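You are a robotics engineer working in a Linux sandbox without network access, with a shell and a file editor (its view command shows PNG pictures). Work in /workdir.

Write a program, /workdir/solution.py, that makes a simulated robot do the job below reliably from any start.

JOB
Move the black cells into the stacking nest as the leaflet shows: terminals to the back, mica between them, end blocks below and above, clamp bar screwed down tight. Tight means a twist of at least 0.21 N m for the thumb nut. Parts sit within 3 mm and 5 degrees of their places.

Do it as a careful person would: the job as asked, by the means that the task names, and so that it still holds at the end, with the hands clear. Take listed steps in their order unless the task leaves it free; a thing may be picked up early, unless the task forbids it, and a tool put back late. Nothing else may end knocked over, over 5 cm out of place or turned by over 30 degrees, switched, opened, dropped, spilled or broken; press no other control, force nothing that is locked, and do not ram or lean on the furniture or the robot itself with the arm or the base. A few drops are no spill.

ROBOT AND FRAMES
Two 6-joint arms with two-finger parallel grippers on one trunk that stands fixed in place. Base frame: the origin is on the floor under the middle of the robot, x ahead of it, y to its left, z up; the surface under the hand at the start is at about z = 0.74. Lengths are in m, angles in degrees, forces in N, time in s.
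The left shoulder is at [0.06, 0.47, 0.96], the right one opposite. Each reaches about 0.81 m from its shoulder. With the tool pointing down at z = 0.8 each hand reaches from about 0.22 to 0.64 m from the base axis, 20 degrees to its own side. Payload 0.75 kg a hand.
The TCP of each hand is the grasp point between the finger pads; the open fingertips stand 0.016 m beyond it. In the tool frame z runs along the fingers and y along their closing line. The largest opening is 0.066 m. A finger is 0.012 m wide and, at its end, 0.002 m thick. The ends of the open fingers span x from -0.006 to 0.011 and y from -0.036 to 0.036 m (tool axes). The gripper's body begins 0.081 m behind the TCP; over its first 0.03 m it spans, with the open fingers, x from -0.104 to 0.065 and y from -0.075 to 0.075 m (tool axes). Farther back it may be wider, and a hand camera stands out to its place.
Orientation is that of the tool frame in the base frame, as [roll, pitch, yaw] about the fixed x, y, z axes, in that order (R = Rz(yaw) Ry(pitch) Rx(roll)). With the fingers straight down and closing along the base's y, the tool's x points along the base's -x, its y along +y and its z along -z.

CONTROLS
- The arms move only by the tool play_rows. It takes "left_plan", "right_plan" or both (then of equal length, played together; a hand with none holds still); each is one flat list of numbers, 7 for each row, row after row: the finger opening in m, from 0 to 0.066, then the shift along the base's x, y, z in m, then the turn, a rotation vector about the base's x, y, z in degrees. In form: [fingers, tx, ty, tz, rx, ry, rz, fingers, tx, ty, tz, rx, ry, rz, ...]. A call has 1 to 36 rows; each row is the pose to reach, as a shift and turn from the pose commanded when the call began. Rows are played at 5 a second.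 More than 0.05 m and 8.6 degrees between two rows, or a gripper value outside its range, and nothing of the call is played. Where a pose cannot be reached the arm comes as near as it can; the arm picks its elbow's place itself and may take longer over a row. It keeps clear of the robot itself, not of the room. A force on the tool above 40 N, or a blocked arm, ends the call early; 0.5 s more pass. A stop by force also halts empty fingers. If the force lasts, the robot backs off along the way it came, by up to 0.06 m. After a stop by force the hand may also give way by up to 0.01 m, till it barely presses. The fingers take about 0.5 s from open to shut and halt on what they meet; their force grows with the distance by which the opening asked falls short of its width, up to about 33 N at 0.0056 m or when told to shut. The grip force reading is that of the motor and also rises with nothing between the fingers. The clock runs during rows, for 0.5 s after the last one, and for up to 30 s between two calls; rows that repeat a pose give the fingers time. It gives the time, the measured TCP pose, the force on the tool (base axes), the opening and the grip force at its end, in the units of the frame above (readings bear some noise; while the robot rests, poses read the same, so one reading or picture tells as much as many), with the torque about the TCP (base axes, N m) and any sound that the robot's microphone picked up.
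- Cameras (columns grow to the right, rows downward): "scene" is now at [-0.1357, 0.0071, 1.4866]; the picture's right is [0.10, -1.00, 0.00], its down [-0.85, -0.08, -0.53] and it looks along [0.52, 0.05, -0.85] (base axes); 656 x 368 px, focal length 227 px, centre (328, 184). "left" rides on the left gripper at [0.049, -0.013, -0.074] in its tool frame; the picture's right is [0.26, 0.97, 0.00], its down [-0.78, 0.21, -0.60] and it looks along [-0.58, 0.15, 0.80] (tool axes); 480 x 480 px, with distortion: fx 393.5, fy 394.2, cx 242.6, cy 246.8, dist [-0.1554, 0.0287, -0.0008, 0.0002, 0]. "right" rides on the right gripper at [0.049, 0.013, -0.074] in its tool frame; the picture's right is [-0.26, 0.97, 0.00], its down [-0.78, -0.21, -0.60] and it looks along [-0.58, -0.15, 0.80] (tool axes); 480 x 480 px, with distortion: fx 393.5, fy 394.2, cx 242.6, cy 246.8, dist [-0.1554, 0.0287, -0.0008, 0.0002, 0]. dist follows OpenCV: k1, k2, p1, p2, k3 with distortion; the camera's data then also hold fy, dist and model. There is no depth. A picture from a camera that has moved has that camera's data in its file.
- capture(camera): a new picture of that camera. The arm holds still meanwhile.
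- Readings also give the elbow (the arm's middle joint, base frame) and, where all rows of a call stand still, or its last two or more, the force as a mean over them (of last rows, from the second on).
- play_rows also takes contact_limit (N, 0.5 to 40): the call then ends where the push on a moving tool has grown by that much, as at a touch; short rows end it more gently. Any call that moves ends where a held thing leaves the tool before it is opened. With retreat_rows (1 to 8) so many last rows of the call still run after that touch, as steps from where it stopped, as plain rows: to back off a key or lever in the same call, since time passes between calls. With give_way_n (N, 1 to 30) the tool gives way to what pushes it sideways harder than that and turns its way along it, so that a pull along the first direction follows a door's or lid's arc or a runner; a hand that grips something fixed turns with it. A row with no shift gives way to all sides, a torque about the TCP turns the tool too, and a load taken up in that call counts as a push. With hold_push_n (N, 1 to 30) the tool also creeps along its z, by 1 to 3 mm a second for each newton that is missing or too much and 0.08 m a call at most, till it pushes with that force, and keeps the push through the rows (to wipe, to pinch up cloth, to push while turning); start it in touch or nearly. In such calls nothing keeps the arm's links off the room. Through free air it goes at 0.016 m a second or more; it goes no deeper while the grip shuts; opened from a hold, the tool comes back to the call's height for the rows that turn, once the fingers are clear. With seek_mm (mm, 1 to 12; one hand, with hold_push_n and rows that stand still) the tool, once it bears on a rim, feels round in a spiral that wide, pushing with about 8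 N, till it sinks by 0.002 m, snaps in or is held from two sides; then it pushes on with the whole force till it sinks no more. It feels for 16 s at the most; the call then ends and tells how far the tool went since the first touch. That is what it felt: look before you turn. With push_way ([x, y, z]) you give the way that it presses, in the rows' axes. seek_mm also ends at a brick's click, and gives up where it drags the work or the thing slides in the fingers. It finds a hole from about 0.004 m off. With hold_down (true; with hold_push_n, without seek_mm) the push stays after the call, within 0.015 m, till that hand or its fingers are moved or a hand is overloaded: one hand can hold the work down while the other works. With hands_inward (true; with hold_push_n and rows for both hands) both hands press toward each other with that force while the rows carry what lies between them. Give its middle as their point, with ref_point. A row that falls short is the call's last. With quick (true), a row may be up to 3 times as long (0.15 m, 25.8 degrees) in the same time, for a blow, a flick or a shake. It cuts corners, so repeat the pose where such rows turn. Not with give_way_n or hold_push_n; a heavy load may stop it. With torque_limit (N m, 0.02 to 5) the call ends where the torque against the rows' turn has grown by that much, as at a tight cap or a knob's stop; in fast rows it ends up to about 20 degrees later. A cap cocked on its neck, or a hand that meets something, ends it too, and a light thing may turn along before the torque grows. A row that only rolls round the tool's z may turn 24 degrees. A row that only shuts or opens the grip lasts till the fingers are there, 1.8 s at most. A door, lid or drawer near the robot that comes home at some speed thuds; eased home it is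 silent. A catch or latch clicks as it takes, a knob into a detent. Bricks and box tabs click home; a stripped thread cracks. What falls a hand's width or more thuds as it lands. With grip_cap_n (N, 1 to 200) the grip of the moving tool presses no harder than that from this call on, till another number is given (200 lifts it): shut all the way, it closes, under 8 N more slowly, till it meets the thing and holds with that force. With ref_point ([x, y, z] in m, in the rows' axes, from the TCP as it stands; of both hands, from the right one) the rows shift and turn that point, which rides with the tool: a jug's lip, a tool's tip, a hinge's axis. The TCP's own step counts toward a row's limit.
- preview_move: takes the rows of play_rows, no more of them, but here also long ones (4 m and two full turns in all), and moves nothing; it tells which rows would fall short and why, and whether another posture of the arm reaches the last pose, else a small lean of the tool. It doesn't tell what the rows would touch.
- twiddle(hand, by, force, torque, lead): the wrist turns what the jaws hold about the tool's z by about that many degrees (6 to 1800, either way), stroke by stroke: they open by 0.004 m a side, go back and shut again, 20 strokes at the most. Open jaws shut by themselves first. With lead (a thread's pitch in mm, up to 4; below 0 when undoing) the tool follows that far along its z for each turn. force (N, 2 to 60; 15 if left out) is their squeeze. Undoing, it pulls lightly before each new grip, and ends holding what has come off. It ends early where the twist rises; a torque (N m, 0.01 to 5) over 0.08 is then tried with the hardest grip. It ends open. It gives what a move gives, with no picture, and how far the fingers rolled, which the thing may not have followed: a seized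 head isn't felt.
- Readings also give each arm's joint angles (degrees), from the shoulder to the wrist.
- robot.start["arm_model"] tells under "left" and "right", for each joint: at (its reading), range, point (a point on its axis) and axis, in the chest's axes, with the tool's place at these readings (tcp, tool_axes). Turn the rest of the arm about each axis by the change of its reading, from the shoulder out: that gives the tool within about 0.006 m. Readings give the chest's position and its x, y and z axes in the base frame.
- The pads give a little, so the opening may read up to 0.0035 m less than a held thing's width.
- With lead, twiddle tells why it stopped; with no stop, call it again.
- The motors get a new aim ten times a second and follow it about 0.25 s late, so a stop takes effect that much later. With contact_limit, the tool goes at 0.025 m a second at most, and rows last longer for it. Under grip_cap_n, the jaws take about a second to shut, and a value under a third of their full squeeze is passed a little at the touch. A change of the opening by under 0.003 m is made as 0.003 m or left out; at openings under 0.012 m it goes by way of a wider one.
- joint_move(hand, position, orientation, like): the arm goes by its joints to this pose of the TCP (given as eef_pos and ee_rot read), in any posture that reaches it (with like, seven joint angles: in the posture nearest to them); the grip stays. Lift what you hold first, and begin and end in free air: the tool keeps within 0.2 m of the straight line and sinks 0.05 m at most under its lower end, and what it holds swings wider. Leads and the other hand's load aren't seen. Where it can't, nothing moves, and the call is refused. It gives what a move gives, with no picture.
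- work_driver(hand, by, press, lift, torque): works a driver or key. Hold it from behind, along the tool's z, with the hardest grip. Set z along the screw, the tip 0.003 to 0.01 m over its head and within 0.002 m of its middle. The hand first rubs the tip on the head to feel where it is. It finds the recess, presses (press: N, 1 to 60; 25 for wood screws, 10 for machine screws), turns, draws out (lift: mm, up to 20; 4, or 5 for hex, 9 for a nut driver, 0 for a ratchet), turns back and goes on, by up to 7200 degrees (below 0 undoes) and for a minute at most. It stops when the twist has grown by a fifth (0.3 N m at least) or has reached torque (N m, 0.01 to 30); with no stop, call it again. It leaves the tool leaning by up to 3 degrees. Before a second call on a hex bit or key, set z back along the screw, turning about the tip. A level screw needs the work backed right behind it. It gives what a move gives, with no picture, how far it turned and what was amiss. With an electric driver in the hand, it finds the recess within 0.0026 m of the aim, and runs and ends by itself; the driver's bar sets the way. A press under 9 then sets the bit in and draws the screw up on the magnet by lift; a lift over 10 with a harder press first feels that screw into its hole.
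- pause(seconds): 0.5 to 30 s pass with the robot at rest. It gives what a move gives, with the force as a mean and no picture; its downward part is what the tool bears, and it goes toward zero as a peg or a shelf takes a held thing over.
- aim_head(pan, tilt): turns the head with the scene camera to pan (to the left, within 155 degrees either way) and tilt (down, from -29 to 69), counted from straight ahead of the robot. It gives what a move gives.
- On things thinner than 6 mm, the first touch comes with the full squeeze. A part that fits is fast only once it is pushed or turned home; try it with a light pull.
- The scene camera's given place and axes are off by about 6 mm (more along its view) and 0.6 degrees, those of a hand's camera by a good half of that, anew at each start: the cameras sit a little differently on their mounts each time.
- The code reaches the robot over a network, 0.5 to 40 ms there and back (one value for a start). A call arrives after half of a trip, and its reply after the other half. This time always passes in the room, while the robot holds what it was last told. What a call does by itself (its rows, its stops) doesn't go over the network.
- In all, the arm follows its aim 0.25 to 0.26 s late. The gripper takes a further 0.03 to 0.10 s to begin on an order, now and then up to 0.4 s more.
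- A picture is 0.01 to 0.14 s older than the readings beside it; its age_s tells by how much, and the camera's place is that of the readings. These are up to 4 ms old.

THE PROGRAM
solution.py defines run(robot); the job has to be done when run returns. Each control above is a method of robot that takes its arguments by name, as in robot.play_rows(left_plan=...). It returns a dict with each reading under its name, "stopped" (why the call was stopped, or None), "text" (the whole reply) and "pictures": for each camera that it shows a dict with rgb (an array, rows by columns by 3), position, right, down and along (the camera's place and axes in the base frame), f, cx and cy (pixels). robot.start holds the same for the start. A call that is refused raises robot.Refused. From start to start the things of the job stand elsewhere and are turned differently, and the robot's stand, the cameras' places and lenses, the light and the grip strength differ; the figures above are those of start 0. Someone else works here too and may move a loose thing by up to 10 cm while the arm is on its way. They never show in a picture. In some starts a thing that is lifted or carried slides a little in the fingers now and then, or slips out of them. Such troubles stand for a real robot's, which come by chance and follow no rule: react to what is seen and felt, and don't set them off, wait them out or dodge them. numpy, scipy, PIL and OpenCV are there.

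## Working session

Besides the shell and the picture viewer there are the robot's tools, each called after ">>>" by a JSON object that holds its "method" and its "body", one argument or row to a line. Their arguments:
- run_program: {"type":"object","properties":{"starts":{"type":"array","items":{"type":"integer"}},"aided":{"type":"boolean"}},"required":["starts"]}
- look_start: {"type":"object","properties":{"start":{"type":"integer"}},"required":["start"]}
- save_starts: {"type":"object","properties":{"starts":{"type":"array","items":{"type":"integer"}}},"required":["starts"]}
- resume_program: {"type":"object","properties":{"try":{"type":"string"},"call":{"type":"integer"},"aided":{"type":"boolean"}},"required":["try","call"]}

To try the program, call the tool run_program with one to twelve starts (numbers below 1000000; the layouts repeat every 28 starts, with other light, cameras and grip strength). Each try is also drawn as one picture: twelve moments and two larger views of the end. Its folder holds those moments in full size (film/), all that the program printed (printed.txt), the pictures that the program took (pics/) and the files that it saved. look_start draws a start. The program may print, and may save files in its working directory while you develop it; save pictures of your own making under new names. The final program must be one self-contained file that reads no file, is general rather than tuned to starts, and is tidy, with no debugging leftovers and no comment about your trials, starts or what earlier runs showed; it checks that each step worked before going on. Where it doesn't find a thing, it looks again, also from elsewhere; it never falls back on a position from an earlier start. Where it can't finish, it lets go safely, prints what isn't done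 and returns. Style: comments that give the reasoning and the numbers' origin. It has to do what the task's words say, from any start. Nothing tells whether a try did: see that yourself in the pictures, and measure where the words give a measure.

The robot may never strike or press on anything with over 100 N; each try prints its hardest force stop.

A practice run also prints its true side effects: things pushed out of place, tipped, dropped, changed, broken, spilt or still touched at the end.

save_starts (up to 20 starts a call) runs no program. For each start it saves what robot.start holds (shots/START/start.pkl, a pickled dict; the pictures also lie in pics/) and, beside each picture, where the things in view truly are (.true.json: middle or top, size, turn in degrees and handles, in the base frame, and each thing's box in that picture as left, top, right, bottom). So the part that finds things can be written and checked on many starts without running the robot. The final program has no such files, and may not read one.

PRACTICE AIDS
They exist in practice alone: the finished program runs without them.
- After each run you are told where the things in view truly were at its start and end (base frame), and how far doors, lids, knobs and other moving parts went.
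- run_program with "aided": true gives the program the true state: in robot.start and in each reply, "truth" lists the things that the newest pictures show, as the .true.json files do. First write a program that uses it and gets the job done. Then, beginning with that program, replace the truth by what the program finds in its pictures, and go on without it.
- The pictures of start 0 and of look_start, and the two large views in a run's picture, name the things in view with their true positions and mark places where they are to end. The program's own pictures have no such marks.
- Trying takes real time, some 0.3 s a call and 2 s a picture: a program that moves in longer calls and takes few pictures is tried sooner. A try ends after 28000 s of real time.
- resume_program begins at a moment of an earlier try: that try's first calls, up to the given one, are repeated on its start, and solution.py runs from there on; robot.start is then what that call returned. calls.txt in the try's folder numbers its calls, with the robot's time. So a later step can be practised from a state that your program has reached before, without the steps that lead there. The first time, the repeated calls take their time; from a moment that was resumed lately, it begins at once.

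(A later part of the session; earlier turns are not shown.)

```bash
cd /workdir; cat src/f_bench.py src/g_find.py
```

```text
# ---------------------------------------------------------------------------
# The bench with what is known to lie on it.
# ---------------------------------------------------------------------------
ROUGHLY = spread([6, 6, 1.5], [2, 2, 5])                # how well a part's pose is known from afar


class Part:
    def __init__(self, kind, T, sd):
        self.kind, self.size = kind, SIZE[kind]
        self.T, self.sd = T, sd         # in the base frame; while it is held, in the tool's
        self.placed = False
        self.seen, self.share = 0, 0.0  # how it showed in the last picture, see Thing

    @property
    def boxes(self):
        return Boxes(np.eye(4), self.size / 2)


class Bench:
    def __init__(self, robot):
        self.robot = robot
        self.arms = [Arm(robot, "left"), Arm(robot, "right")]
        self.T, self.parts, self.backdrop = None, [], Boxes()

    def lying(self):
        return [part for part in self.parts if all(part is not arm.held for arm in self.arms)]

    def loose(self, kind=None):
        return [part for part in self.parts if not part.placed and kind in (None, part.kind)]

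    def obstacles(self, *without, fixed=True):
        return sum((part.boxes.at(part.T) for part in self.lying() if part not in without),
                   (FIXTURE_BOXES + self.backdrop).at(self.T) if fixed else Boxes())

    def resting(self, part, T):
        """The pose in which the part would lie at T's place and heading: its middle as low as what is under it allows."""
        T = pose(T[:3, 3]) @ turn("z", heading(T))
        grid = np.array([(x, y, 0) for x in np.linspace(-0.5, 0.5, 14) for y in np.linspace(-0.47, 0.47, 25)]) * part.size
        under = self.obstacles(part).top(apply(T, grid))
        # The underside is the plane over all these points that is lowest in the middle.
        z, a, b = linprog([1, 0, 0], -np.c_[np.ones(len(grid)), grid[:, :2]], -under, bounds=(None, None)).x
        T[2, 3] = z + part.size[2] / 2 * np.sqrt(1 + a * a + b * b)
        return T @ turn("y", -np.degrees(np.arctan(a))) @ turn("x", np.degrees(np.arctan(b)))

    def room(self, arm, q, obstacles, opening, far=0.03):
        """The least distance of the arm from the obstacles, for rows of angles."""
        tool, link, forearm = arm.links(q)
        return np.min([gaps(tool, finger_boxes(opening), obstacles, far) + 3 * MM,      # their boxes are ample
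                       gaps(tool, body_boxes(arm.side), obstacles, far), gaps(link, LINK_BOXES, obstacles, far),
                       gaps(forearm, FOREARM_BOXES, obstacles, far)], 0)

    def ways_to_lie(self, part, T):
        """The poses in which the part may rest about there: near an edge it may have tipped or not."""
        ways = []
        for x, y in ((0, 0), (7, 0), (-7, 0), (0, 7), (0, -7)):
            way = self.resting(part, shift(x * MM, y * MM) @ T)
            way[:2, 3] = T[:2, 3]
            if all(abs(between(way, other) / spread(3, 3)).max() > 1 for other in ways):
                ways.append(way)
        return ways + [way @ turn("z", 180) for way in ways if part.kind == "cell"]

    def match(self, view, n, part, guesses, reach):
        """Fit the view's thing n to the picture from each guess of a pose and spread, and keep the best."""
        tried = []
        for T, sd in guesses:
            view.things[n] = thing = Thing(SOLIDS[part.kind], T, sd, view.things[n].rides)
            view.search(reach, (-6, -3, 0, 3, 6), thing)
            view.fit(thing)
            tried.append(thing)
            if thing.share > 0.85 and len(guesses) < 3 and part.kind != "cell":
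                break
        # Of two that fit about as well, the earlier guess is the likelier.
        view.things[n] = max(tried, key=lambda thing: thing.share - 0.02 * tried.index(thing))

    def look(self, arm, focus=None, unsure=False, calibrate=False):
        """Take a picture with the arm's camera and correct the poses of the tool and of the parts in view.

        The part in focus is searched for more widely; unsure: it may also lie in another way than was thought."""
        debug_before(self, arm, focus, unsure, calibrate)  # DEV
        picture = Picture(self.robot.capture(camera=arm.name)["pictures"][arm.name])
        arm.read = picture.T @ inv(arm.told_mount)
        arm.q = backward(arm.shoulder, arm.read)[0]
        doubt, slopes = arm.expect()
        parts = self.lying() + [arm.held] * (arm.held is not None)
        fingers = Thing(finger_solids(arm.opening), np.eye(4), spread(3, 0.2) if calibrate else None, True)
        view = View(picture, [Thing(SOLIDS[part.kind], part.T, part.sd, part is arm.held) for part in parts]
                    + [fingers, Thing(BENCH + FIXTURE, self.T)], arm.tool, arm.mount, doubt)
        if np.degrees(np.sqrt(doubt.diagonal()[3:].max())) > 1.5:
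            view.search(70, (-8, -4, 0, 4, 8), width=5)
        view.search(21, (-2, 0, 2))
        if calibrate:
            view.search(33, thing=fingers)
        if focus:
            guesses = [(focus.T, focus.sd)]
            if unsure and focus is not arm.held:
                guesses = [(T, ROUGHLY) for T in self.ways_to_lie(focus, focus.T)]
            self.match(view, parts.index(focus), focus, guesses + [(focus.T, spread(8, 10))], 45 if unsure else 24)
        view.fit()
        if calibrate:                   # the fingers are where the tool is: what differs is the camera's place
            view.mount, view.tool, fingers.T = inv(fingers.T) @ arm.mount, view.tool @ fingers.T, np.eye(4)
            arm.mount = view.mount
        arm.learn(view, slopes)
        for part, thing in zip(parts, view.things):
            part.seen, part.share = thing.seen, thing.share
            if thing.share > (0.45 if part is focus else 0.6):
                part.T, part.sd = thing.T, np.maximum(thing.sd_left, spread(1, 0.7))
        debug_view(self, arm, view, focus and view.things[parts.index(focus)])  # DEV
        return view

    def travel(self, arm, goal, opening=None):
        """Go to a true pose: straight up as far as needed, across by the joints, straight down."""
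        obstacles, start = self.obstacles(), arm.tool
        wide = max(arm.opening, opening or 0)

        def room(q):
            held = gaps(arm.links(q)[0], arm.held.boxes.at(arm.held.T), obstacles) if arm.held else 1.0
            return np.minimum(self.room(arm, q, obstacles, wide), held)

        ends = room(np.vstack([arm.q, arm.angles(goal)]))
        for height in min(start[2, 3], goal[2, 3]) + np.arange(0, 0.36, 0.02):
            a, b = (raised(T, max(0, height - T[2, 3])) for T in (start, goal))
            up = arm.line(a, start, 14)
            down = np.vstack([arm.line(b, goal, 14)[::-1], arm.angles(goal)])
            count = int(abs(down[0] - up[-1]).max() / 1.5) + 2
            across = np.linspace(up[-1], down[0], count)
            # Near its ends the way may be as tight as the ends are; farther off it needs 20 mm.
            tcp = arm.links(across)[0][:, :3, 3]
            need = np.minimum(20 * MM, np.minimum(ends[0] + 0.5 * np.linalg.norm(tcp - start[:3, 3], axis=1),
                                                  ends[1] + 0.5 * np.linalg.norm(tcp - goal[:3, 3], axis=1)))
            if ((room(across) >= need - MM).all() and room(up).min() >= min(ends[0], 4 * MM) - 2 * MM
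                    and room(down).min() >= min(ends[1], 4 * MM) - 2 * MM):
                stopped = arm.follow(np.vstack([up, across, down]), opening)
                if stopped:
                    raise Trouble(f"the {arm.name} arm was stopped on its way: {stopped}")
                return
        raise Trouble(f"no free way for the {arm.name} arm")

    def park(self, arm):
        """Fold the arm at its own side, out of the other's way and of the head camera's view."""
        if not arm.parked:
            self.travel(arm, arm.links(np.array([5 * arm.side, -5, 105, 0, 80, 0]))[0][0])
            arm.fix_aim()
            arm.parked = True

    def vantage(self, arm, point, distance=0.34):
        """The most upright pose from which the hand's camera sees a point, clear of the fingers; None if out of reach."""
        away = np.degrees(np.arctan2(*(point - arm.shoulder)[1::-1]))
        sight = arm.mount[:3, 3] + distance * np.array([-0.38, 0, 0.92])
        for lean in range(-10, 51, 5):
            R = (turn("z", away) @ turn("y", 180 - lean))[:3, :3]
            T = pose(point - R @ sight, R)
            q = arm.angles(T)
            if ((q > LOWEST + 20) & (q < HIGHEST - 10)).all() and self.room(arm, q, self.obstacles(), 0.066)[0] > 25 * MM:
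                return T
        return None

    def use(self, arm):
        """Make way for this arm. The first time, its camera measures its own place from the fingers."""
        for other in self.arms:
            if other is not arm:
                self.park(other)
        if arm.mount is arm.told_mount:
            self.travel(arm, self.vantage(arm, apply(self.T, (-0.07, 0.17 * arm.side, 0))), 0.066)
            self.look(arm, calibrate=True)


# ---------------------------------------------------------------------------
# Finding the fixture and the parts.
# ---------------------------------------------------------------------------
WANTED = {"cell": 6, "mica": 5, "block": 2, "bar": 1, "nut": 2}
MADE_OF = {"cell": ("black", "red"), "mica": ("tan",), "block": ("metal", "grey", "white"), "bar": ("orange",),
           "nut": ("black",)}
MAP_STEP = 3 * MM
MAP = np.stack(np.meshgrid(np.arange(-0.25, 0.36, MAP_STEP), np.arange(-0.6, 0.6, MAP_STEP), indexing="ij"), -1)
HEAD_DOUBT = np.diag(spread(6, 0.6) ** 2)               # how far off the head camera's given pose is


def find_fixture(picture):
    """The bench frame, from the head camera's picture; None if the fixture doesn't show."""
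    best = (-np.inf, None)
    for x, y in itertools.product(np.arange(0.36, 0.62, 0.05), np.arange(-0.25, 0.26, 0.05)):
        fixture = Thing(BENCH + FIXTURE, shift(x, y, BENCH_Z), spread([50, 50, 0.1], [0.01, 0.01, 10]))
        view = View(picture, [fixture], picture.T, np.eye(4), HEAD_DOUBT / 100)
        best = max(best, (view.search(40, range(-9, 10, 3), fixture, width=6), view), key=lambda pair: pair[0])
    view = best[1].fit().fit()
    return view.things[0].T if view.things[0].share > 0.35 else None


def from_above(bench, view, height):
    """Maps of the bench at a height: the stuff that is seen, the stuff that is foreseen, and what is in sight."""
    picture = view.picture
    X = apply(inv(view.tool @ view.mount) @ bench.T, np.dstack([MAP, np.full(MAP.shape[:2], height)]))
    uv = picture.pixel(X)
    in_sight = picture.inside(uv) & (X[..., 2] > 0)
    seen, foreseen = np.zeros((2,) + in_sight.shape, int)
    seen[in_sight] = picture.stuffs()[tuple(np.round(uv[in_sight]).astype(int).T[::-1])]
    depth, foreseen[in_sight], _ = view.cast(uv[in_sight])
    in_sight[in_sight] = depth > X[in_sight, 2] - 25 * MM
    return seen, foreseen, in_sight


def find_backdrop(bench, view):
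    """Boxes for what stands behind the fixture, such as the leaflet: it begins where the green bench ends for long."""
    seen, _, in_sight = from_above(bench, view, 0.0)
    covered = cv2.blur(np.where(in_sight, seen != STUFF["green"], 0.5).astype(np.float32), (9, 1))
    boxes, depth = Boxes(), round(0.09 / MAP_STEP)      # deeper than any part that lies there
    first = np.searchsorted(MAP[:, 0, 0], 0.14)
    for j in range(0, MAP.shape[1], 10):
        feet = [i for i in range(first, len(MAP) - depth) if covered[i, j] > 0.8 and covered[i:i + depth, j].mean() > 0.9]
        if feet:                        # the leaflet leans back by some 30 degrees; 20 are reckoned with
            boxes += Boxes.of(((0, 60), (-20, 20), (0, 320))).at(shift(*MAP[feet[0], j]) @ turn("y", 20))
    return boxes


def likely_places(kind, maps):
    """Where the maps show a patch of the kind's size and colour that nothing known accounts for: x, y and heading."""
    seen, foreseen, in_sight = maps
    own = [STUFF[name] for name in MADE_OF[kind]]
    evidence = (np.where(np.isin(seen, own), 1.0 - np.isin(foreseen, own), -1.0) * in_sight).astype(np.float32)
    count = int(np.hypot(*SIZE[kind][:2]) / 2 / MAP_STEP) + 7
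    offsets = np.stack(np.meshgrid(*[np.arange(-count, count + 1) * MAP_STEP] * 2, indexing="ij"), -1)
    yaws, scores = range(0, 180, 180 if kind == "nut" else 5), []
    for yaw in yaws:
        local = abs(offsets @ turn("z", yaw)[:2, :2])
        beyond = np.hypot(*local.T) - SIZE[kind][0] / 2 if kind == "nut" else (local - SIZE[kind][:2] / 2).max(-1)
        inside, ring = beyond < -MM, (beyond > 9 * MM) & (beyond < 18 * MM)
        if kind == "cell":              # without its label
            inside &= (local[..., 0] > 20 * MM) | (local[..., 1] > 38 * MM)
        scores.append(cv2.filter2D(evidence, -1, inside / inside.sum(), borderType=cv2.BORDER_CONSTANT)
                      - 1.5 * cv2.filter2D(np.maximum(evidence, 0), -1, ring / ring.sum()))
    score, yaw = np.max(scores, 0), np.array(yaws)[np.argmax(scores, 0)]
    for _ in range(WANTED[kind] + 4):
        best = np.unravel_index(score.argmax(), score.shape)
        if score[best] < 0.2:
            return
        say('  candidate', kind, MAP[best] * 1000, yaw[best], round(float(score[best]), 2))  # DEV
        yield (*MAP[best], yaw[best])
        local = abs((MAP - MAP[best]) @ turn("z", yaw[best])[:2, :2])
        score[(local < 0.8 * SIZE[kind][:2]).all(-1)] = 0


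def missing(bench):
    return [kind for kind, count in WANTED.items() if sum(part.kind == kind for part in bench.parts) < count]


def discover(bench, view, level):
    """Add the missing parts that the view shows lying about that high over the bench."""
    for kind in missing(bench):
        eye, top = (view.tool @ view.mount)[:3, 3], level + SIZE[kind][2]
        for x, y, yaw in likely_places(kind, from_above(bench, view, top)):
            part, T = Part(kind, None, ROUGHLY), bench.T @ shift(x, y, top) @ turn("z", yaw)
            sight = T[:3, 3] - eye
            for _ in range(2):          # along the line of sight to the height at which it rests
                part.T = bench.resting(part, T)
                T[:3, 3] += sight * np.clip(part.T[2, 3] + part.size[2] / 2 - T[2, 3], -0.012, 0.012) / sight[2]
            if abs(part.T[2, 3] + part.size[2] / 2 - T[2, 3]) > 12 * MM:
                part.T = pose(T[:3, 3] - (0, 0, part.size[2] / 2), T[:3, :3])
            view.things.insert(0, Thing([], np.eye(4)))
            bench.match(view, 0, part, [(T, ROUGHLY) for T in bench.ways_to_lie(part, part.T)], 20)
            thing = view.things[0]
            say('    fit', thing.matched, thing.seen, rel(bench, thing.T))  # DEV
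            if thing.share > 0.45:
                part.T = thing.T
                bench.parts.append(part)
                if kind not in missing(bench):
                    break
            else:
                view.things.pop(0)


def head_view(bench):
    picture = Picture(bench.robot.capture(camera="scene")["pictures"]["scene"])
    if bench.T is None:
        bench.T = find_fixture(picture)
        if bench.T is None:
            return None
    things = [Thing(SOLIDS[part.kind], part.T) for part in bench.parts] + [Thing(BENCH + FIXTURE, bench.T)]
    view = View(picture, things, picture.T, np.eye(4), HEAD_DOUBT)
    view.search(16)
    return view.fit()


def survey(bench):
    """Find all loose parts anew: with the head camera, and what that doesn't show with those of the hands."""
    for arm in bench.arms:
        bench.park(arm)
    bench.parts = [part for part in bench.parts if part.placed]
    levels = [8 * MM]
    if bench.parts:                     # a part that has slipped may also lie on the stack or across the guides
        levels += [max(part.T[2, 3] + part.size[2] / 2 for part in bench.parts) - bench.T[2, 3]]
    levels += [GUIDE_TOP, NEST_FLOOR + 8 * MM]
    for pan, tilt in ((0, 50), (15, 62), (-15, 40)):
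        bench.robot.aim_head(pan=pan, tilt=tilt)
        view = head_view(bench)
        if view:
            break
    else:
        raise Trouble("the stacking nest isn't to be seen")
    discover(bench, view, levels[0])
    bench.backdrop = find_backdrop(bench, view)
    for level in levels[1:]:
        discover(bench, view, level)
    debug_view(bench, None, view, None)  # DEV
    left, right = bench.arms
    for arm, x, y in ((left, 110, 0), (right, 110, -50), (right, 100, -300), (right, -120, -300), (right, -120, 0),
                      (left, -120, 50), (left, -120, 300), (left, 100, 300)):
        T = bench.vantage(arm, apply(bench.T, (x * MM, y * MM, 0)))
        if missing(bench) and T is not None:
            bench.use(arm)
            bench.travel(arm, T, 0.066)
            view = bench.look(arm)
            for level in levels:
                discover(bench, view, level)
    if missing(bench):
        raise Trouble("not found: " + ", ".join(missing(bench)))
```

```bash
cd /workdir; cat src/g_plan.py src/h_handle.py
```

```text
# ---------------------------------------------------------------------------
# Planning: which arm takes which part how, and whether it has to lay it down on
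# the way, for the other arm or for a better grip. Each choice has a cost; one
# more lift costs LIFT, and what can't be done costs infinitely much.
# ---------------------------------------------------------------------------
LIFT = 3.0
HOVER = 30 * MM                         # the hand comes straight down from this far above
TURNS = {"cell": [0], "mica": [0, 180], "block": [0, 180], "bar": [0, 180], "nut": range(0, 360, 15)}
DEPTH = {"cell": -4 * MM, "block": -4 * MM, "mica": -4 * MM, "bar": -2 * MM, "nut": -2 * MM}


def jaws_for(kind):
    """The opening that passes a part's sides; a cell's terminals stand out by 4 mm."""
    return min(0.066, SIZE[kind][0] + 16 * MM)


def make_grips(kind, yaws, leans, alongs, tilts=(0,), skews=(0,)):
    """Poses of the tool in a part's frame, and their costs.

    A lean about the closing line keeps the pads flat on the part's sides; tilt and skew don't."""
    yaw, lean, along, tilt, skew = np.array(list(itertools.product(yaws, leans, alongs, tilts, skews)), float).T
    down = np.array([[0, 1, 0], [1, 0, 0], [0, 0, -1.0]])
    R = turns("z", skew) @ turns("y", tilt) @ turns("z", yaw) @ turns("x", -lean) @ down
    depth = DEPTH[kind] - SIZE[kind][0] / 2 * np.tan(np.radians(abs(tilt)))
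    weight = 0.1 if kind == "mica" else 0.6             # a heavy part held off its middle may swing down
    cost = weight * (along / 50) ** 2 + 0.3 * (lean / 45) ** 2 + 0.3 * abs(tilt) + 0.15 * abs(skew) * (kind != "nut")
    return poses(np.c_[0 * along, along * MM, depth] - R @ TIP, R), cost


def grips_for(kind, awkward=False):
    if kind == "nut":
        return make_grips(kind, (0, 180), range(-60, 61, 4), [0], range(-24, 25, 6) if awkward else [0], range(0, 180, 6))
    if awkward:
        return make_grips(kind, (0, 180), range(-60, 61, 10), range(-60, 61, 15), range(-20, 21, 4), range(-24, 25, 6))
    return make_grips(kind, (0, 180), range(-54, 55, 3), range(-60, 61, 6))


def tip_corners(opening):
    return np.array([(x * MM, s * opening / 2, TIP[2], 1) for s in (-1, 1) for x in (-1, 9)]).T


def strain(bench, arm, T, obstacles, opening):
    """The cost of tool poses: it rises as the elbow gets straight or the room gets tight."""
    q = arm.angles(T)
    cost = np.full(len(q), np.inf)
    some = np.flatnonzero(((q > LOWEST + SPARE) & (q < HIGHEST - SPARE)).all(1))
    for chunk in np.array_split(some, len(some) // 1000 + 1):
        if len(chunk):
            room = bench.room(arm, q[chunk], obstacles, opening, far=10 * MM)
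            short = np.maximum([(10 * MM - room) / (7 * MM), (32 - q[chunk, 2]) / 15, (q[chunk, 1] - 73) / 8], 0)
            cost[chunk] = np.where(room > 2.5 * MM, (short ** 2).sum(0), np.inf)
    return cost


def reach_for(bench, arm, part, T, grips):
    """The costs of holding a part that lies at T by these grips, and the tool's poses.

    Where the finger ends would meet what is under them, the tool stays that much higher."""
    tools, cost = T @ grips, np.full(len(grips), np.inf)
    some = np.flatnonzero(arm.angles(tools)[:, 2] > LOWEST[2])
    if not len(some):
        return cost, tools
    obstacles, opening = bench.obstacles(part), jaws_for(part.kind)
    ends = (tools[some] @ np.c_[tip_corners(opening + 3 * MM), tip_corners(part.size[0])])[:, :3].transpose(0, 2, 1)
    lift = np.maximum((obstacles.top(ends) - ends[..., 2]).max(1), 0)
    tools[some, 2, 3] += lift
    # How far the higher finger reaches down the part's side.
    heights = (inv(T) @ tools[some] @ tip_corners(part.size[0]))[:, 2].reshape(-1, 2, 2)
    bite = part.size[2] / 2 - (0.75 * heights.min(2) + 0.25 * heights.max(2)).max(1)
    some, bite = some[bite > 1.5 * MM], bite[bite > 1.5 * MM]
    enough = min(8 * MM, part.size[2] + 2 * MM)
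    cost[some] = 3 * np.maximum(1 - bite / enough, 0) ** 2 + np.maximum(
        *(strain(bench, arm, raised(tools[some], h), obstacles, opening) for h in (0, HOVER)))
    return cost, tools


class Plan:
    """The ways by which a part gets to its seat, the pose in which it is to end."""

    def __init__(self, bench, kind, seat):
        self.bench, self.kind, self.seat = bench, kind, seat
        self.grips, self.effort = grips_for(kind)
        self.direct = {arm: self.to_seat(arm, self.grips)[0] for arm in bench.arms}
        self.spot_costs = {}

    def to_seat(self, arm, grips):
        """For each grip: the cost of lowering the part to its seat, and its pose where it is let go.

        A slab may go down between the guides tilted a little, and fall the last bit, to save reach."""
        size, slab = SIZE[self.kind], self.kind in STACK
        obstacles, opening = self.bench.obstacles(*self.bench.loose()), size[0] + 10 * MM
        entry = self.bench.T[2, 3] + (GUIDE_TOP if slab else STUD_TOP) + size[2] / 2 + 10 * MM - self.seat[2, 3]
        best, releases = np.full(len(grips), np.inf), np.tile(self.seat, (len(grips), 1, 1))
        for yaw, tilt in itertools.product(TURNS[self.kind], (0, -4, -8, -12, -16) if slab else (0,)):
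            T = self.seat @ turn("y", tilt) @ turn("z", yaw)
            slant = abs(tilt) * (0.04 + 8 * size[2])    # a thick part has little play left then
            lowest = np.full(len(grips), size[0] / 2 * np.sin(np.radians(abs(tilt))))
            if slab:                                    # the finger ends stay above the layer beneath
                ends = (T @ grips @ tip_corners(size[0]))[:, 2].min(1)
                lowest = np.maximum(lowest, self.seat[2, 3] - size[2] / 2 - ends)
            some, worst = np.flatnonzero(best > slant), np.zeros(len(grips))
            for height in np.r_[np.arange(entry, 45 * MM, -12 * MM), np.arange(min(entry, 40 * MM), -3 * MM, -4 * MM)]:
                if not len(some):
                    break
                at = np.tile(T, (len(some), 1, 1))
                at[:, 2, 3] += np.maximum(height, lowest[some] + MM)
                worst[some] = np.maximum(worst[some], strain(self.bench, arm, at @ grips[some], obstacles, opening))
                cost = worst[some] + slant + (max(height, 0) / (12 * MM)) ** 1.5
                better = (cost < best[some]) & (height < (41 * MM if slab else 4 * MM))
                best[some[better]], releases[some[better]] = cost[better], at[better]
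                some = some[np.isfinite(cost)]
        return best, releases

    def spots(self, part):
        """Free places to lay the part down, and the costs from there on."""
        if part not in self.spot_costs:
            places = [(-110, y, 0) for y in (-50, 0, 40)] + [(-183, y, 0) for y in range(-60, 301, 60)]
            if self.kind != "nut":
                places = ([(x, y, 16) for x, y in POCKETS] + places
                          + [(x, y, 10) for x in range(-140, 61, 40) for y in (-195, -210, -385)])
            self.spot_costs[part] = []
            for place in places:
                T = self.bench.T @ shift(*np.array(place) * MM) @ shift(z=part.size[2] / 2)
                if gaps(T, part.boxes, self.bench.obstacles(part, fixed=False))[0] < 8 * MM:
                    continue
                for yaw in (0, 180) if self.kind == "cell" else (0,):
                    costs = [np.inf]
                    for arm, direct in self.direct.items():
                        some = np.flatnonzero(np.isfinite(direct))
                        some = some[np.argsort(direct[some] + self.effort[some])[:300]]
                        if len(some):
                            there = reach_for(self.bench, arm, part, T @ turn("z", yaw), self.grips[some])[0]
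                            costs.append((there + direct[some] + self.effort[some]).min())
                    if np.isfinite(min(costs)):
                        self.spot_costs[part] += [(LIFT + min(costs), T @ turn("z", yaw + t)) for t in TURNS[self.kind]]
            self.spot_costs[part].sort(key=lambda spot: spot[0])
        return self.spot_costs[part]

    def to_spot(self, arm, part, grips):
        """For each grip: the cost of the way through the best place to lay the part down, and the tool's pose there."""
        best, tools = np.full(len(grips), np.inf), np.tile(np.eye(4), (len(grips), 1, 1))
        for onward, T in self.spots(part):
            some = np.flatnonzero(best > onward + 0.3)
            if len(some):
                cost, there = reach_for(self.bench, arm, part, T, grips[some])
                better = cost + onward < best[some]
                best[some[better]], tools[some[better]] = cost[better] + onward, there[better]
        return best, tools

    def choose(self, parts, arms, near=None):
        """The cheapest way to begin: (cost, part, arm, grip).

        Detours and awkward grips are only looked at where nothing cheaper is left. near: the tool's pose, if it is there already."""
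        best = (np.inf, None, None, None)
        for least, awkward, detour in ((0, False, False), (LIFT + 0.5, False, True), (LIFT + 1.5, True, True)):
            for part, arm in itertools.product(parts, arms):
                if best[0] < least:
                    return best
                grips, effort = grips_for(self.kind, True) if awkward else (self.grips, self.effort)
                cost, tools = reach_for(self.bench, arm, part, part.T, grips)
                cost += effort
                if near is not None:
                    cost += 2 * np.linalg.norm(tools[:, :3, :3] - near[:3, :3], axis=(1, 2))
                if detour:
                    cost[np.argsort(cost)[200:]] = np.inf
                    some = np.flatnonzero(np.isfinite(cost))
                    if len(some):
                        cost[some] += np.minimum(self.to_spot(arm, part, grips[some])[0], self.to_seat(arm, grips[some])[0])
                else:
                    cost += self.direct[arm]
                if cost.min() < best[0]:
                    best = (cost.min(), part, arm, grips[cost.argmin()])
        return best


# ---------------------------------------------------------------------------
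# Handling: taking a part, setting it into its seat, laying it down.
# ---------------------------------------------------------------------------
def off(arm, goal):
    """How far the tool is from a pose, in mm and degrees."""
    return abs(between(arm.tool, goal) / spread(1, 1))


def check(stopped, doing):
    if stopped:
        raise Trouble(f"stopped while {doing}: {stopped}")


def come_over(bench, arm, goal, opening=None):
    """Bring the tool to a pose in free air, to about a millimetre sideways."""
    if (off(arm, goal) > (15, 15, 25, 10, 10, 10)).any():
        bench.travel(arm, goal, opening)
    else:
        arm.settle(goal, spread([0.7, 0.7, 3.5], [0.8, 0.8, 0.5]), 3, opening=opening)
        check(arm.reply["stopped"], "taking aim")


def take(bench, plan, parts):
    """Take the handiest of these parts and lift it. Returns the arm."""
    _, part, arm, grip = plan.choose(parts, bench.arms)
    if part is None:
        raise Trouble(f"no {plan.kind} is within reach")
    bench.use(arm)
    opening, height = jaws_for(part.kind), HOVER
    tool = reach_for(bench, arm, part, part.T, grip[None])[1][0]
    for n in range(7):
        come_over(bench, arm, raised(tool, height), opening)
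        bench.look(arm, part, unsure=n == 0)
        moved = [other for other in bench.loose() if other is part and part.share < 0.45 or other.seen > 60 and other.share < 0.15]
        if moved:
            raise Trouble(f"a {moved[0].kind} isn't where it was")
        cost, (tool,) = reach_for(bench, arm, part, part.T, grip[None])
        if n == 0 or not np.isfinite(cost[0]):
            _, _, _, grip = plan.choose([part], [arm], near=arm.tool)
            if grip is None:
                raise Trouble(f"the {part.kind} can't be taken as it lies")
            tool = reach_for(bench, arm, part, part.T, grip[None])[1][0]
        say('take', part.kind, arm.name, describe(part.T, tool), 'off', off(arm, tool))  # DEV
        if n and (off(arm, tool) < (2.5, 2.5, 40, 2, 2, 2)).all():
            break
        height = 20 * MM
    # Where the finger ends have to go down to what the part lies on, they are to touch it.
    touch = tool[2, 3] - (part.T @ grip)[2, 3] > 0.5 * MM
    goal = raised(tool, -1.5 * MM * touch)
    for _ in range(3):
        check(arm.move(goal, pace=0.5, free=not touch), f"reaching for the {part.kind}")
        if (off(arm, tool) < (2.5, 2.5, 1.2 if touch else 2.0, 2, 2, 2)).all():
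            break
    say('at grip', u(between(tool, arm.tool)), 'touch', touch, force(arm))  # DEV
    if off(arm, tool)[2] > 5:
        raise Trouble(f"the fingers didn't get down beside the {part.kind}")
    # Mica is pressed edge to edge, so no harder than its few grams need.
    arm.fingers(0.0, 4, grip_cap_n=14 if part.kind == "mica" else 200)
    say('opening', arm.opening, arm.reply[arm.name + '_grip_force'])  # DEV
    if not -4 * MM < arm.opening - part.size[0] < 13 * MM:
        raise Trouble(f"the fingers didn't get the {part.kind}")
    arm.held, part.T, part.sd = part, inv(arm.tool) @ part.T, spread(3, 4)
    check(arm.move(raised(arm.tool, 35 * MM), pace=0.5, free=False), f"lifting the {part.kind}")
    look_at_held(bench, arm)
    return arm


def look_at_held(bench, arm):
    """Measure the part in the hand. It may have slid, most easily by turning about the closing line."""
    part = arm.held
    part.sd = np.maximum(part.sd, spread(2, [1, 3, 1]))
    bench.look(arm, part)
    say('held', describe(np.eye(4), inv(part.T)), 'at', rel(bench, arm.tool @ part.T), arm.opening)  # DEV
    if arm.opening < part.size[0] - 5 * MM:
        raise Trouble(f"the {part.kind} has slipped out")


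def let_go(bench, arm, T, sd, clear):
    """Open the fingers, see that the part lies about at T, and rise to the height clear."""
    part = arm.held
    arm.fingers(min(0.066, arm.opening + 10 * MM), 3, grip_cap_n=200)
    arm.held, part.T, part.sd = None, T, sd
    check(arm.move(raised(arm.tool, 12 * MM), pace=0.5, free=False), "leaving a part")
    bench.look(arm, part)
    say('rests', rel(bench, part.T), round(part.share, 2))  # DEV
    check(arm.move(raised(arm.tool, max(clear - arm.tool[2, 3], 15 * MM)), pace=0.7), "leaving a part")


def lay_down(bench, plan, arm):
    """Lay the held part where it is best taken anew."""
    part = arm.held
    cost, (tool,) = plan.to_spot(arm, part, inv(part.T)[None])
    if not np.isfinite(cost[0]):
        raise Trouble(f"no place to lay the {part.kind} down")
    T = tool @ part.T
    say('lay', part.kind, rel(bench, T), cost)  # DEV
    for n in range(4):
        come_over(bench, arm, raised(T @ inv(part.T), 12 * MM if n else HOVER))
        look_at_held(bench, arm)
        if (off(arm, T @ inv(part.T)) < (2, 2, 40, 2, 2, 1.5)).all():
            break
    for _ in range(2):
        check(arm.move(T @ inv(part.T), pace=0.4, free=False), f"laying the {part.kind} down")
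        if off(arm, T @ inv(part.T))[2] < 2.5:
            break
    say('laid', rel(bench, arm.tool @ part.T), force(arm))  # DEV
    let_go(bench, arm, bench.resting(part, arm.tool @ part.T), ROUGHLY, 0)


def set_in(bench, plan, arm):
    """Lower the held part to its seat and let go. Returns False, still holding it, where that grip won't do."""
    part, slab = arm.held, plan.kind in STACK
    rim = bench.T[2, 3] + (GUIDE_TOP if slab else STUD_TOP)
    # The guides' flare takes up 3 mm; the holes of bar and nuts have less than 1 mm to spare.
    within = (1.2, 1.2, 0.7) if slab else (0.6, 0.6, 0.35 if plan.kind == "bar" else 180)
    grip = None
    for n in range(12):
        if grip is None or (abs(between(grip, inv(part.T)) / spread(2.5, 2)) > 1).any():
            grip = inv(part.T)
            cost, (release,) = plan.to_seat(arm, grip[None])
            say('to seat', cost, rel(bench, release))  # DEV
            if not np.isfinite(cost[0]) or cost[0] > LIFT + 1.5 and cost[0] > plan.to_spot(arm, part, grip[None])[0][0] + 1:
                return False
            entry = raised(release, rim - release[2, 3] + abs(release[2, :3]) @ part.size / 2)
        come_over(bench, arm, raised(entry, (6 if n else 14) * MM) @ inv(part.T))
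        look_at_held(bench, arm)
        error = abs(between(arm.tool @ part.T, entry) / spread(1, 1))
        if n == 0 or (error[[0, 1, 5]] > np.multiply(within, 1 + 0.15 * n)).any() or error[3:5].max() > 2:
            continue
        # First just past the rim: a part that catches there only turns in the fingers.
        inside = raised(entry, -min(14 * MM if slab else 6 * MM, entry[2, 3] - release[2, 3]))
        stopped = lower(arm, inside)
        look_at_held(bench, arm)
        error = abs(between(arm.tool @ part.T, inside) / spread(1, 1))
        if not stopped and (error < (3, 3, 4.5, 3.5, 4, 180 if plan.kind == "nut" else 2)).all():
            if not lower(arm, release) and (arm.tool @ part.T)[2, 3] < release[2, 3] + 5 * MM:
                break
        say('caught', error)  # DEV
        check(arm.move(raised(arm.tool, entry[2, 3] + 8 * MM - (arm.tool @ part.T)[2, 3]), pace=0.5, free=False), "backing out")
    else:
        raise Trouble(f"the {part.kind} doesn't go into its seat")
    say('release', rel(bench, arm.tool @ part.T), force(arm), 'room', bench.room(arm, arm.q, bench.obstacles(), arm.opening) * 1000, arm.q)  # DEV
    yaw = min(TURNS[plan.kind], key=lambda yaw: abs(wrap(heading(plan.seat) + yaw - heading(release))))
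    let_go(bench, arm, plan.seat @ turn("z", yaw), spread([1, 1, 3], [2, 2, 1]), bench.T[2, 3] + 0.2)
    return True


def lower(arm, T):
    """Lower the held part to a pose, slowly, in steps after each of which the way is corrected. Returns why it stopped."""
    goal = T @ inv(arm.held.T)
    for _ in range(5):
        left = arm.tool[2, 3] - goal[2, 3]
        if left < 2.5 * MM:
            break
        stopped = arm.move(raised(goal, left - 45 * MM if left > 60 * MM else 0), pace=0.4, free=False)
        say('  lower', u(between(goal, arm.tool)), force(arm))  # DEV
        if stopped or arm.reply[arm.name + "_contact_force"][2] > 12:
            return stopped
    return None
```

```bash
cd /workdir; cat debug.py dev.py ex7.py sv2.py pl2.py build.sh; ls runs; ls shots/0 shots/0/pics
```

```text
# ---- development aids (not part of the final program) ----
import pickle, time, os
np.set_printoptions(linewidth=200, suppress=True, precision=1)
LOG, SHOTS = [], []
KIND = {'black cell': 'cell', 'mica strip': 'mica', 'end block': 'block', 'clamp bar': 'bar', 'thumb nut': 'nut'}
def truthpose(t):
    T = pose(t['centre']) @ turn('z', t['yaw'] + 90)
    if t['name'] == 'black cell': T = T @ shift(x=-0.002)
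    if t['name'] == 'mica strip': T[2, 3] += 0.0005
    return T
def overlay(v, sc=1.0, gamma=0.7):
    im = (255 * (np.clip(v.picture.rgb[:, :, ::-1], 0, 255) / 255) ** gamma).astype(np.uint8)
    im = cv2.resize(im, None, fx=sc, fy=sc, interpolation=cv2.INTER_CUBIC)
    m = v.outlines(step=5.0)
    if len(m['uv']):
        tg, sure = v.find_edges(m, 3); ok = (np.linalg.norm(tg - m['uv'], axis=1) < 1.5) & (sure > 0.15)
        for p, o in zip((m['uv'] + .5) * sc - .5, ok): cv2.circle(im, (int(p[0] * 16), int(p[1] * 16)), 14, (255, 0, 0) if o else (255, 0, 255), -1, cv2.LINE_AA, 4)
    return np.ascontiguousarray(im[::-1, ::-1]) if v.picture.size[0] == v.picture.size[1] else im
def u(step): return step / spread(1, 1)
def rel(B, T): return u(between(np.eye(4), inv(B.T) @ T))[:3].tolist().__class__(np.r_[(inv(B.T) @ T)[:3, 3] * 1000, Rotation.from_matrix((inv(B.T) @ T)[:3, :3]).as_euler('xyz', degrees=True)].round(1).tolist())
def describe(T, tool):
    G = inv(T) @ tool; a = Rotation.from_matrix(G[:3, :3] @ np.array([[0, 1, 0], [1, 0, 0], [0, 0, -1.]])).as_euler('xyz', degrees=True); tip = apply(G, TIP) * 1000
    return f'lean{-a[0]:.1f} tilt{a[1]:.1f} yaw{a[2]:.1f} x{tip[0]:.1f} al{tip[1]:.1f} d{tip[2]:.1f}'
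def force(arm): return f"F{arm.reply[arm.name + '_contact_force']} T{arm.reply[arm.name + '_torque']} {arm.reply['stopped'] or ''}"
def say(*a): print('   ', *a, flush=True)
def debug_view(bench, arm, view, f):
    n = len(SHOTS); SHOTS.append(dict(arm=arm and arm.name, tool=view.tool, expected=view.expected, mount=view.mount, doubt=view.doubt, calls=getattr(bench.robot, 'calls', 0),
                                      things=[(t.T, t.expected, t.sd, t.rides, t.seen, t.matched) for t in view.things]))
    fx = view.things[-1]
    print(f"  look{n} c{getattr(bench.robot, 'calls', 0)} {arm.name if arm else 'scene'} fix {fx.matched}/{fx.seen} d={u(between(view.expected, view.tool))}", *([f"| {f.matched}/{f.seen} d={u(between(f.expected, f.T))}"] if f else []))
    if os.getcwd() == '/workdir': return
    im = overlay(view); cv2.putText(im, str(n), (5, 25), 0, 0.8, (0, 0, 255), 2)
    cv2.imwrite(f'v{n:03d}.jpg', im, [cv2.IMWRITE_JPEG_QUALITY, 85])
def dump():
    pickle.dump((LOG, SHOTS, BEFORE), open('log.pkl', 'wb'))
class Counting:
    def __init__(s, robot): s.robot, s.calls, s.start, s.Refused = robot, 0, robot.start, robot.Refused
    def __getattr__(s, name):
        if name.startswith('__'): raise AttributeError(name)
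        def call(**kw):
            s.calls += 1; r = getattr(s.robot, name)(**kw); s.last = r
            if 'sound' in r or 'heard' in r: print('  SOUND', r.get('sound'), r.get('heard'))
            return r
        return call
def state(B):
    strip = lambda o: {k: v for k, v in vars(o).items() if k not in ('robot', 'reply', 'held')}
    return pickle.dumps(dict(T=B.T, back=(B.backdrop.T, B.backdrop.half), calls=B.robot.calls, arms=[strip(a) for a in B.arms], held=[B.parts.index(a.held) if a.held else None for a in B.arms], parts=[vars(p) for p in B.parts]))
BEFORE = []
def debug_before(B, arm, focus, unsure, calibrate): BEFORE.append((len(SHOTS), state(B), B.arms.index(arm), focus and B.parts.index(focus), unsure, calibrate))
def checkpoint(B, tag):
    c = B.robot.calls
    open(f'ck{c}.pkl', 'wb').write(state(B)); dump()
    print(f'CHECKPOINT {tag} call {c} t={B.arms[0].reply.get("t")},{B.arms[1].reply.get("t")} cpu={time.process_time():.0f}', flush=True)
def restore(robot, path):
    d = pickle.loads(open(path, 'rb').read() if isinstance(path, str) else path); B = Bench.__new__(Bench); B.robot = robot; B.T = d['T']; B.backdrop = Boxes(*d['back']); robot.calls = d['calls']; robot.last = robot.start
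    B.parts, B.arms = [], []
    for v in d['parts']: p = Part.__new__(Part); vars(p).update(v); B.parts.append(p)
    for v, h in zip(d['arms'], d['held']):
        a = Arm.__new__(Arm); vars(a).update(v); a.robot = robot; a.held = None if h is None else B.parts[h]; B.arms.append(a)
        if a.name + '_eef_pos' in robot.start: a.note(robot.start)
    return B
def setup(robot):
    B = Bench(robot); TT = robot.start['truth']; TT = TT['things'] if isinstance(TT, dict) else TT
    c = np.array([t['centre'] for t in TT if t['name'] == 'black cell']).mean(0)
    B.T = shift(round(c[0] + 0.007, 2), round(c[1] - 0.2935, 2), 0.74)
    B.parts = [Part(KIND[t['name']], truthpose(t), ROUGHLY) for t in TT]
    for p, t in zip(B.parts, TT):
        if t['tilt'] > 1: p.T = B.resting(p, p.T)
    return B
import pickle,json,sys,time,glob
for _f in sorted(glob.glob('/workdir/src/[a-z]_*.py'))+['/workdir/debug.py']: exec(compile(open(_f).read(),_f,'exec'))
from mont import mont
def toolpose(r,h): return pose(r[h+'_eef_pos'],Rotation.from_euler('xyz',r[h+'_ee_rot'],degrees=True).as_matrix())
class Fake:
    def __init__(s,n): s.start=pickle.load(open(f'/workdir/shots/{n}/start.pkl','rb'))
def truths(n):
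    TT={}
    for c in('scene','left','right'):
        for t in json.load(open(f'/workdir/shots/{n}/pics/000_{c}.true.json'))['things']: TT[tuple(t['centre'])]=t
    return list(TT.values())
def truebench(n):
    B=Bench(Fake(n)); TT=truths(n)
    c=np.array([t['centre'] for t in TT if t['name']=='black cell']).mean(0)
    B.T=shift(round(c[0]+0.007,2),round(c[1]-0.2935,2),0.74)
    B.parts=[Part(KIND[t['name']],truthpose(t),spread([2,2,1],[1,1,2])) for t in TT]
    for p,t in zip(B.parts,TT):
        if t['tilt']>1: p.T=B.resting(p,p.T)
    return B
def loadpic(f):
    d=json.load(open(f[:-4]+'.json')); d['rgb']=cv2.imread(f)[:,:,::-1]; return d
class Replay:
    calls=0; start={}
    def __init__(s,f): s.f=f
    def capture(s,camera): return {'pictures':{camera:loadpic(s.f)}}
def relook(run,n):
    run=glob.glob(f'/workdir/runs/{run:03d}_*')[0]; before=pickle.load(open(run+'/log.pkl','rb'))[2]
    k=[b[0] for b in before].index(n); _,st,a,f,unsure,cal=before[k]
    pics=[p for p in sorted(glob.glob(run+'/pics/*.png'),key=lambda p:int(os.path.basename(p).split('_')[0])) if 'scene' not in p and '/000_' not in p]
    B=restore(Replay(pics[k]),st); return B,B.look(B.arms[a],None if f is None else B.parts[f],unsure,cal)
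def bring(B, kind, seat, parts=None, only_lay=False):
    for _ in range(4):
        plan = Plan(B, kind, seat)
        arm = take(B, plan, parts or B.loose(kind)); part = arm.held
        if not only_lay and set_in(B, plan, arm):
            part.placed = True; return part
        lay_down(B, plan, arm)
        if only_lay: return
        parts = [part]
def run(robot):
  robot = Counting(robot)
  try:
    B = setup(robot); L, R = B.arms
    B.park(R); B.park(L)
    robot.aim_head(pan=0, tilt=50); robot.capture(camera='scene')
    for nut in B.loose('nut'):
        if apply(inv(B.T), nut.T[:3, 3])[0] > 0:
            checkpoint(B, 'fetch nut'); bring(B, 'nut', B.T @ shift(0, STUD_Y, 0.1745), [nut], True)
    checkpoint(B, 'far block')
    far = max(B.loose('block'), key=lambda p: p.T[0, 3])
    bring(B, 'block', B.T @ shift(z=0.139), [far], True)
    z = NEST_FLOOR
    for kind in STACK[:3]:
        checkpoint(B, kind); bring(B, kind, B.T @ shift(z=z + SIZE[kind][2] / 2)); z += SIZE[kind][2]
    checkpoint(B, 'end')
  finally: dump()
from dev import *
import dev
verbose='-v' in sys.argv
if not verbose: dev.say=lambda *a:None
ims=[]
for n in map(int,[a for a in sys.argv[1:] if a!='-v']):
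    TB=truebench(n); B=Bench(Fake(n)); pic=B.robot.start['pictures']['scene']; B.robot.capture=lambda camera:{'pictures':{'scene':pic}}
    t0=time.time(); v=head_view(B); t1=time.time()
    if v is None: print(n,'NO FIXTURE'); continue
    discover(B,v,0.008); B.backdrop=find_backdrop(B,v)
    print(n,'bench',u(between(TB.T,B.T)),v.things[-1].matched,v.things[-1].seen,'missing',missing(B),'t',round(t1-t0,1),round(time.time()-t1,1))
    for p in B.parts:
        T=TB.T@inv(B.T)@p.T; o=min(TB.loose(p.kind),key=lambda o:np.linalg.norm(o.T[:3,3]-T[:3,3])); d=(T[:3,3]-o.T[:3,3])*1000; dy=wrap(heading(T)-heading(o.T),360 if p.kind=='cell' else 180)*(p.kind!='nut'); dt=np.degrees(np.arccos(min(1,T[:3,2]@o.T[:3,2])))
        if abs(d).max()>6 or abs(dy)>4 or dt>4: print('     off',p.kind,rel(B,p.T),d,round(dy),round(dt))
    im=overlay(v,2,1); 
    for T in B.backdrop.T:
        p=v.picture.pixel(apply(inv(v.tool)@B.T@T,[-0.03,0,-0.16]))*2; cv2.circle(im,(int(p[0]),int(p[1])),3,(0,0,255),-1)
    c=(v.picture.pixel(apply(inv(v.tool)@B.T,[0,0,0]))*2).astype(int); im=cv2.copyMakeBorder(im,400,400,400,400,0)[c[1]+400-160:c[1]+400+130,c[0]+400-300:c[0]+400+300]; ims.append(im)
mont(ims[:12],'tmp/a.png',3)
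from dev import *
for n in map(int,sys.argv[1:]):
    B=truebench(n); print('== start',n,B.T[:2,3].round(2).tolist()); z=NEST_FLOOR; t0=time.time(); legs=0
    for i,kind in enumerate(STACK+['bar','nut','nut']):
        if kind=='nut': seat=B.T@shift(0,STUD_Y*(1 if i==14 else -1),0.174)
        else: seat=B.T@shift(z=z+SIZE[kind][2]/2); z+=SIZE[kind][2]
        if not B.loose(kind): print('none',kind); continue
        P=Plan(B,kind,seat); line=f'{i:2d} {kind:5s}'
        for k in range(4):
            cost,part,arm,tool=P.choose(B.loose(kind),B.arms)
            if part is None: line+=' NO WAY'; part=B.loose(kind)[0]; break
            legs+=1; tool=reach_for(B,arm,part,part.T,tool[None])[1][0]; G=(inv(part.T)@tool)[None]
            line+=f' [{cost:.1f}] {arm.name[0]} at{(apply(inv(B.T),part.T[:3,3])[:2]*1000).round().astype(int)} {describe(part.T,tool)} s{arm.angles(tool)[0,1]:.0f}'
            c,rel=P.to_seat(arm,G); c2,tl=P.to_spot(arm,part,G) if c[0]>LIFT else ([np.inf],None)
            if c[0]<=c2[0]:
                line+=f' -> seat c{c[0]:.1f} drop{(rel[0][2,3]-seat[2,3])*1000:.0f} tilt{np.degrees(np.arcsin(rel[0][2,0])):.0f} b{arm.angles(rel[0]@G[0])[0,2]:.0f}'; break
            part.T=B.resting(part,tl[0]@inv(G[0])); line+=' -> spot'
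        part.T,part.placed=seat,True
        print(line)
    print('legs',legs,'time',round(time.time()-t0))
#!/bin/bash
cd /workdir; cat src/[a-z]_*.py debug.py "$@" > solution.py; python3 -m py_compile solution.py
002_start1
004_start0
005_start13
006_start0
007_start13
008_start16
009_start16
010_start15
shots/0:
pics
start.pkl

shots/0/pics:
000_left.json
000_left.png
000_left.true.json
000_right.json
000_right.png
000_right.true.json
000_scene.json
000_scene.png
000_scene.true.json
```

```bash
cd /workdir; ./build.sh ex7.py
```

```text
(no output)
```

>>> {"method": "run_program", "body": {
  "starts": [15],
  "aided": true
}}

```text
start 15: the program crashed; ended at 42 s after 28 calls; force stops 0; side effects: none; picture: runs/011_start15/film.png
truly, at the start (base frame, m): end block middle [0.323, -0.166, 0.756], turned -92.0 degrees; black cell middle [0.385, 0.257, 0.763], turned -90.0 degrees; mica strip middle [0.328, -0.339, 0.751], turned -90.0 degrees; black cell middle [0.471, 0.257, 0.763], turned 90.0 degrees; mica strip middle [0.426, -0.163, 0.751], turned -86.0 degrees; black cell middle [0.565, 0.257, 0.763], turned -90.0 degrees; mica strip middle [0.425, -0.335, 0.751], turned -90.0 degrees; black cell middle [0.385, 0.43, 0.763], turned -90.0 degrees; mica strip middle [0.51, -0.16, 0.751], turned -90.0 degrees; black cell middle [0.475, 0.43, 0.763], turned -90.0 degrees; mica strip middle [0.532, -0.366, 0.75], turned -90.0 degrees; black cell middle [0.561, 0.43, 0.763], turned 90.0 degrees; end block middle [0.666, -0.151, 0.746], turned -79.0 degrees; clamp bar middle [0.372, 0.042, 0.746], turned -84.0 degrees; thumb nut middle [0.59, 0.022, 0.749], turned -107.0 degrees; thumb nut middle [0.302, -0.009, 0.749],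 turned 176.0 degrees
truly, at the end (base frame, m): end block middle [0.323, -0.166, 0.756], turned -92.0 degrees; black cell middle [0.385, 0.257, 0.763], turned -90.0 degrees; mica strip middle [0.328, -0.339, 0.751], turned -90.0 degrees; black cell middle [0.471, 0.257, 0.763], turned 90.0 degrees; mica strip middle [0.426, -0.163, 0.751], turned -86.0 degrees; black cell middle [0.565, 0.257, 0.763], turned -90.0 degrees; mica strip middle [0.425, -0.335, 0.751], turned -90.0 degrees; mica strip middle [0.51, -0.16, 0.751], turned -90.0 degrees; black cell middle [0.475, 0.43, 0.763], turned -90.0 degrees; mica strip middle [0.532, -0.366, 0.75], turned -90.0 degrees; black cell middle [0.561, 0.43, 0.763], turned 90.0 degrees; end block middle [0.666, -0.151, 0.746], turned -79.0 degrees; clamp bar middle [0.372, 0.042, 0.746], turned -84.0 degrees; thumb nut middle [0.298, 0.047, 0.749], turned -73.0 degrees; thumb nut middle [0.302, -0.009, 0.749], turned 176.0 degrees; blue cell middle [0.395, -0.66, 0.797], turned 90.0 degrees
CHECKPOINT fetch nut call 6 t=9.8,5.3 cpu=0
  look0 c8 left fix 279/324 d=[-0.2 -3.7 -0.9 -0.3 -1.4  2.6]
  look1 c10 left fix 82/103 d=[-1.3  0.9 -0.4 -0.1  0.2  0.2] | 61/68 d=[ 0.2 -0.4 -0.1  0.2  0.7 -1. ]
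    take nut left lean36.0 tilt0.0 yaw48.0 x0.0 al-0.0 d-2.0 off [ 4.1  0.8 23.6  3.4  2.1  7.1]
  look2 c14 left fix 76/111 d=[-1.   0.6  1.7  0.4 -0.2 -0.1] | 43/69 d=[-0.3  0.2  0.9 -0.2  0.   0.4]
    take nut left lean36.0 tilt0.0 yaw48.0 x-0.0 al-0.0 d-2.0 off [ 1.9  1.4 14.8  0.7  0.   0.3]
    at grip [ 0.   0.7  0.3  0.2  0.2 -0.1] touch False F[-5.7, 3.9, 1.9] T[0.08, 0.08, -0.03] 
    opening 0.0281 32.8
  look3 c18 left fix 86/122 d=[-0.1 -0.   0.2  0.  -0.1 -0. ] | 26/30 d=[-1.1  0.9 -0.3  0.2  0.5 -0.4]
    held lean36.3 tilt-0.2 yaw48.0 x-0.5 al0.2 d-2.9 at [109.0, -26.4, 35.3, 0.1, 2.1, -17.5] 0.0281
    lay nut [-183.0, 0.0, 9.0, -0.0, 0.0, 15.0] [3.]
  look4 c20 left fix 155/188 d=[ 2.3  0.2  0.4 -0.2 -0.6  0.5] | 36/46 d=[ 0.   0.1  0.2  0.1 -0.  -0.3]
    held lean36.3 tilt-0.4 yaw47.8 x-0.6 al0.3 d-2.7 at [-180.0, -2.4, 41.7, -1.0, 0.1, 15.7] 0.0281
  look5 c23 left fix 108/138 d=[ 0.1 -0.  -0.2 -0.1  0.1  0.1] | 43/48 d=[-0.1  0.   0.   0.2  0.2 -0.3]
    held lean36.5 tilt-0.7 yaw47.7 x-0.7 al0.3 d-2.7 at [-182.7, -0.2, 20.8, -0.4, 0.6, 15.4] 0.0281
    laid [-183.0, -1.2, 9.8, -0.3, -0.1, 14.8] F[-1.4, 4.2, 4.9] T[-0.01, 0.09, -0.03] 
  look6 c27 left fix 126/139 d=[ 0.5 -0.3 -0.3 -0.  -0.1  0. ] | 52/72 d=[-0.7 -0.1  0.8 -0.1  0.1  0.9]
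    rests [-183.7, -1.3, 9.8, -0.1, 0.2, 15.7] 0.68
CHECKPOINT far block call 28 t=42.2,5.3 cpu=3
Traceback (most recent call last):
  File "solution.py", line 1473, in run
    bring(B, 'block', B.T @ shift(z=0.139), [far], True)
    ~~~~~^^^^^^^^^^^^^^^^^^^^^^^^^^^^^^^^^^^^^^^^^^^^^^^
  File "solution.py", line 1456, in bring
    arm = take(B, plan, parts or B.loose(kind)); part = arm.held
  File "solution.py", line 1249, in take
    raise Trouble(f"no {plan.kind} is within reach")
<run_path>.Trouble: no block is within reach
```

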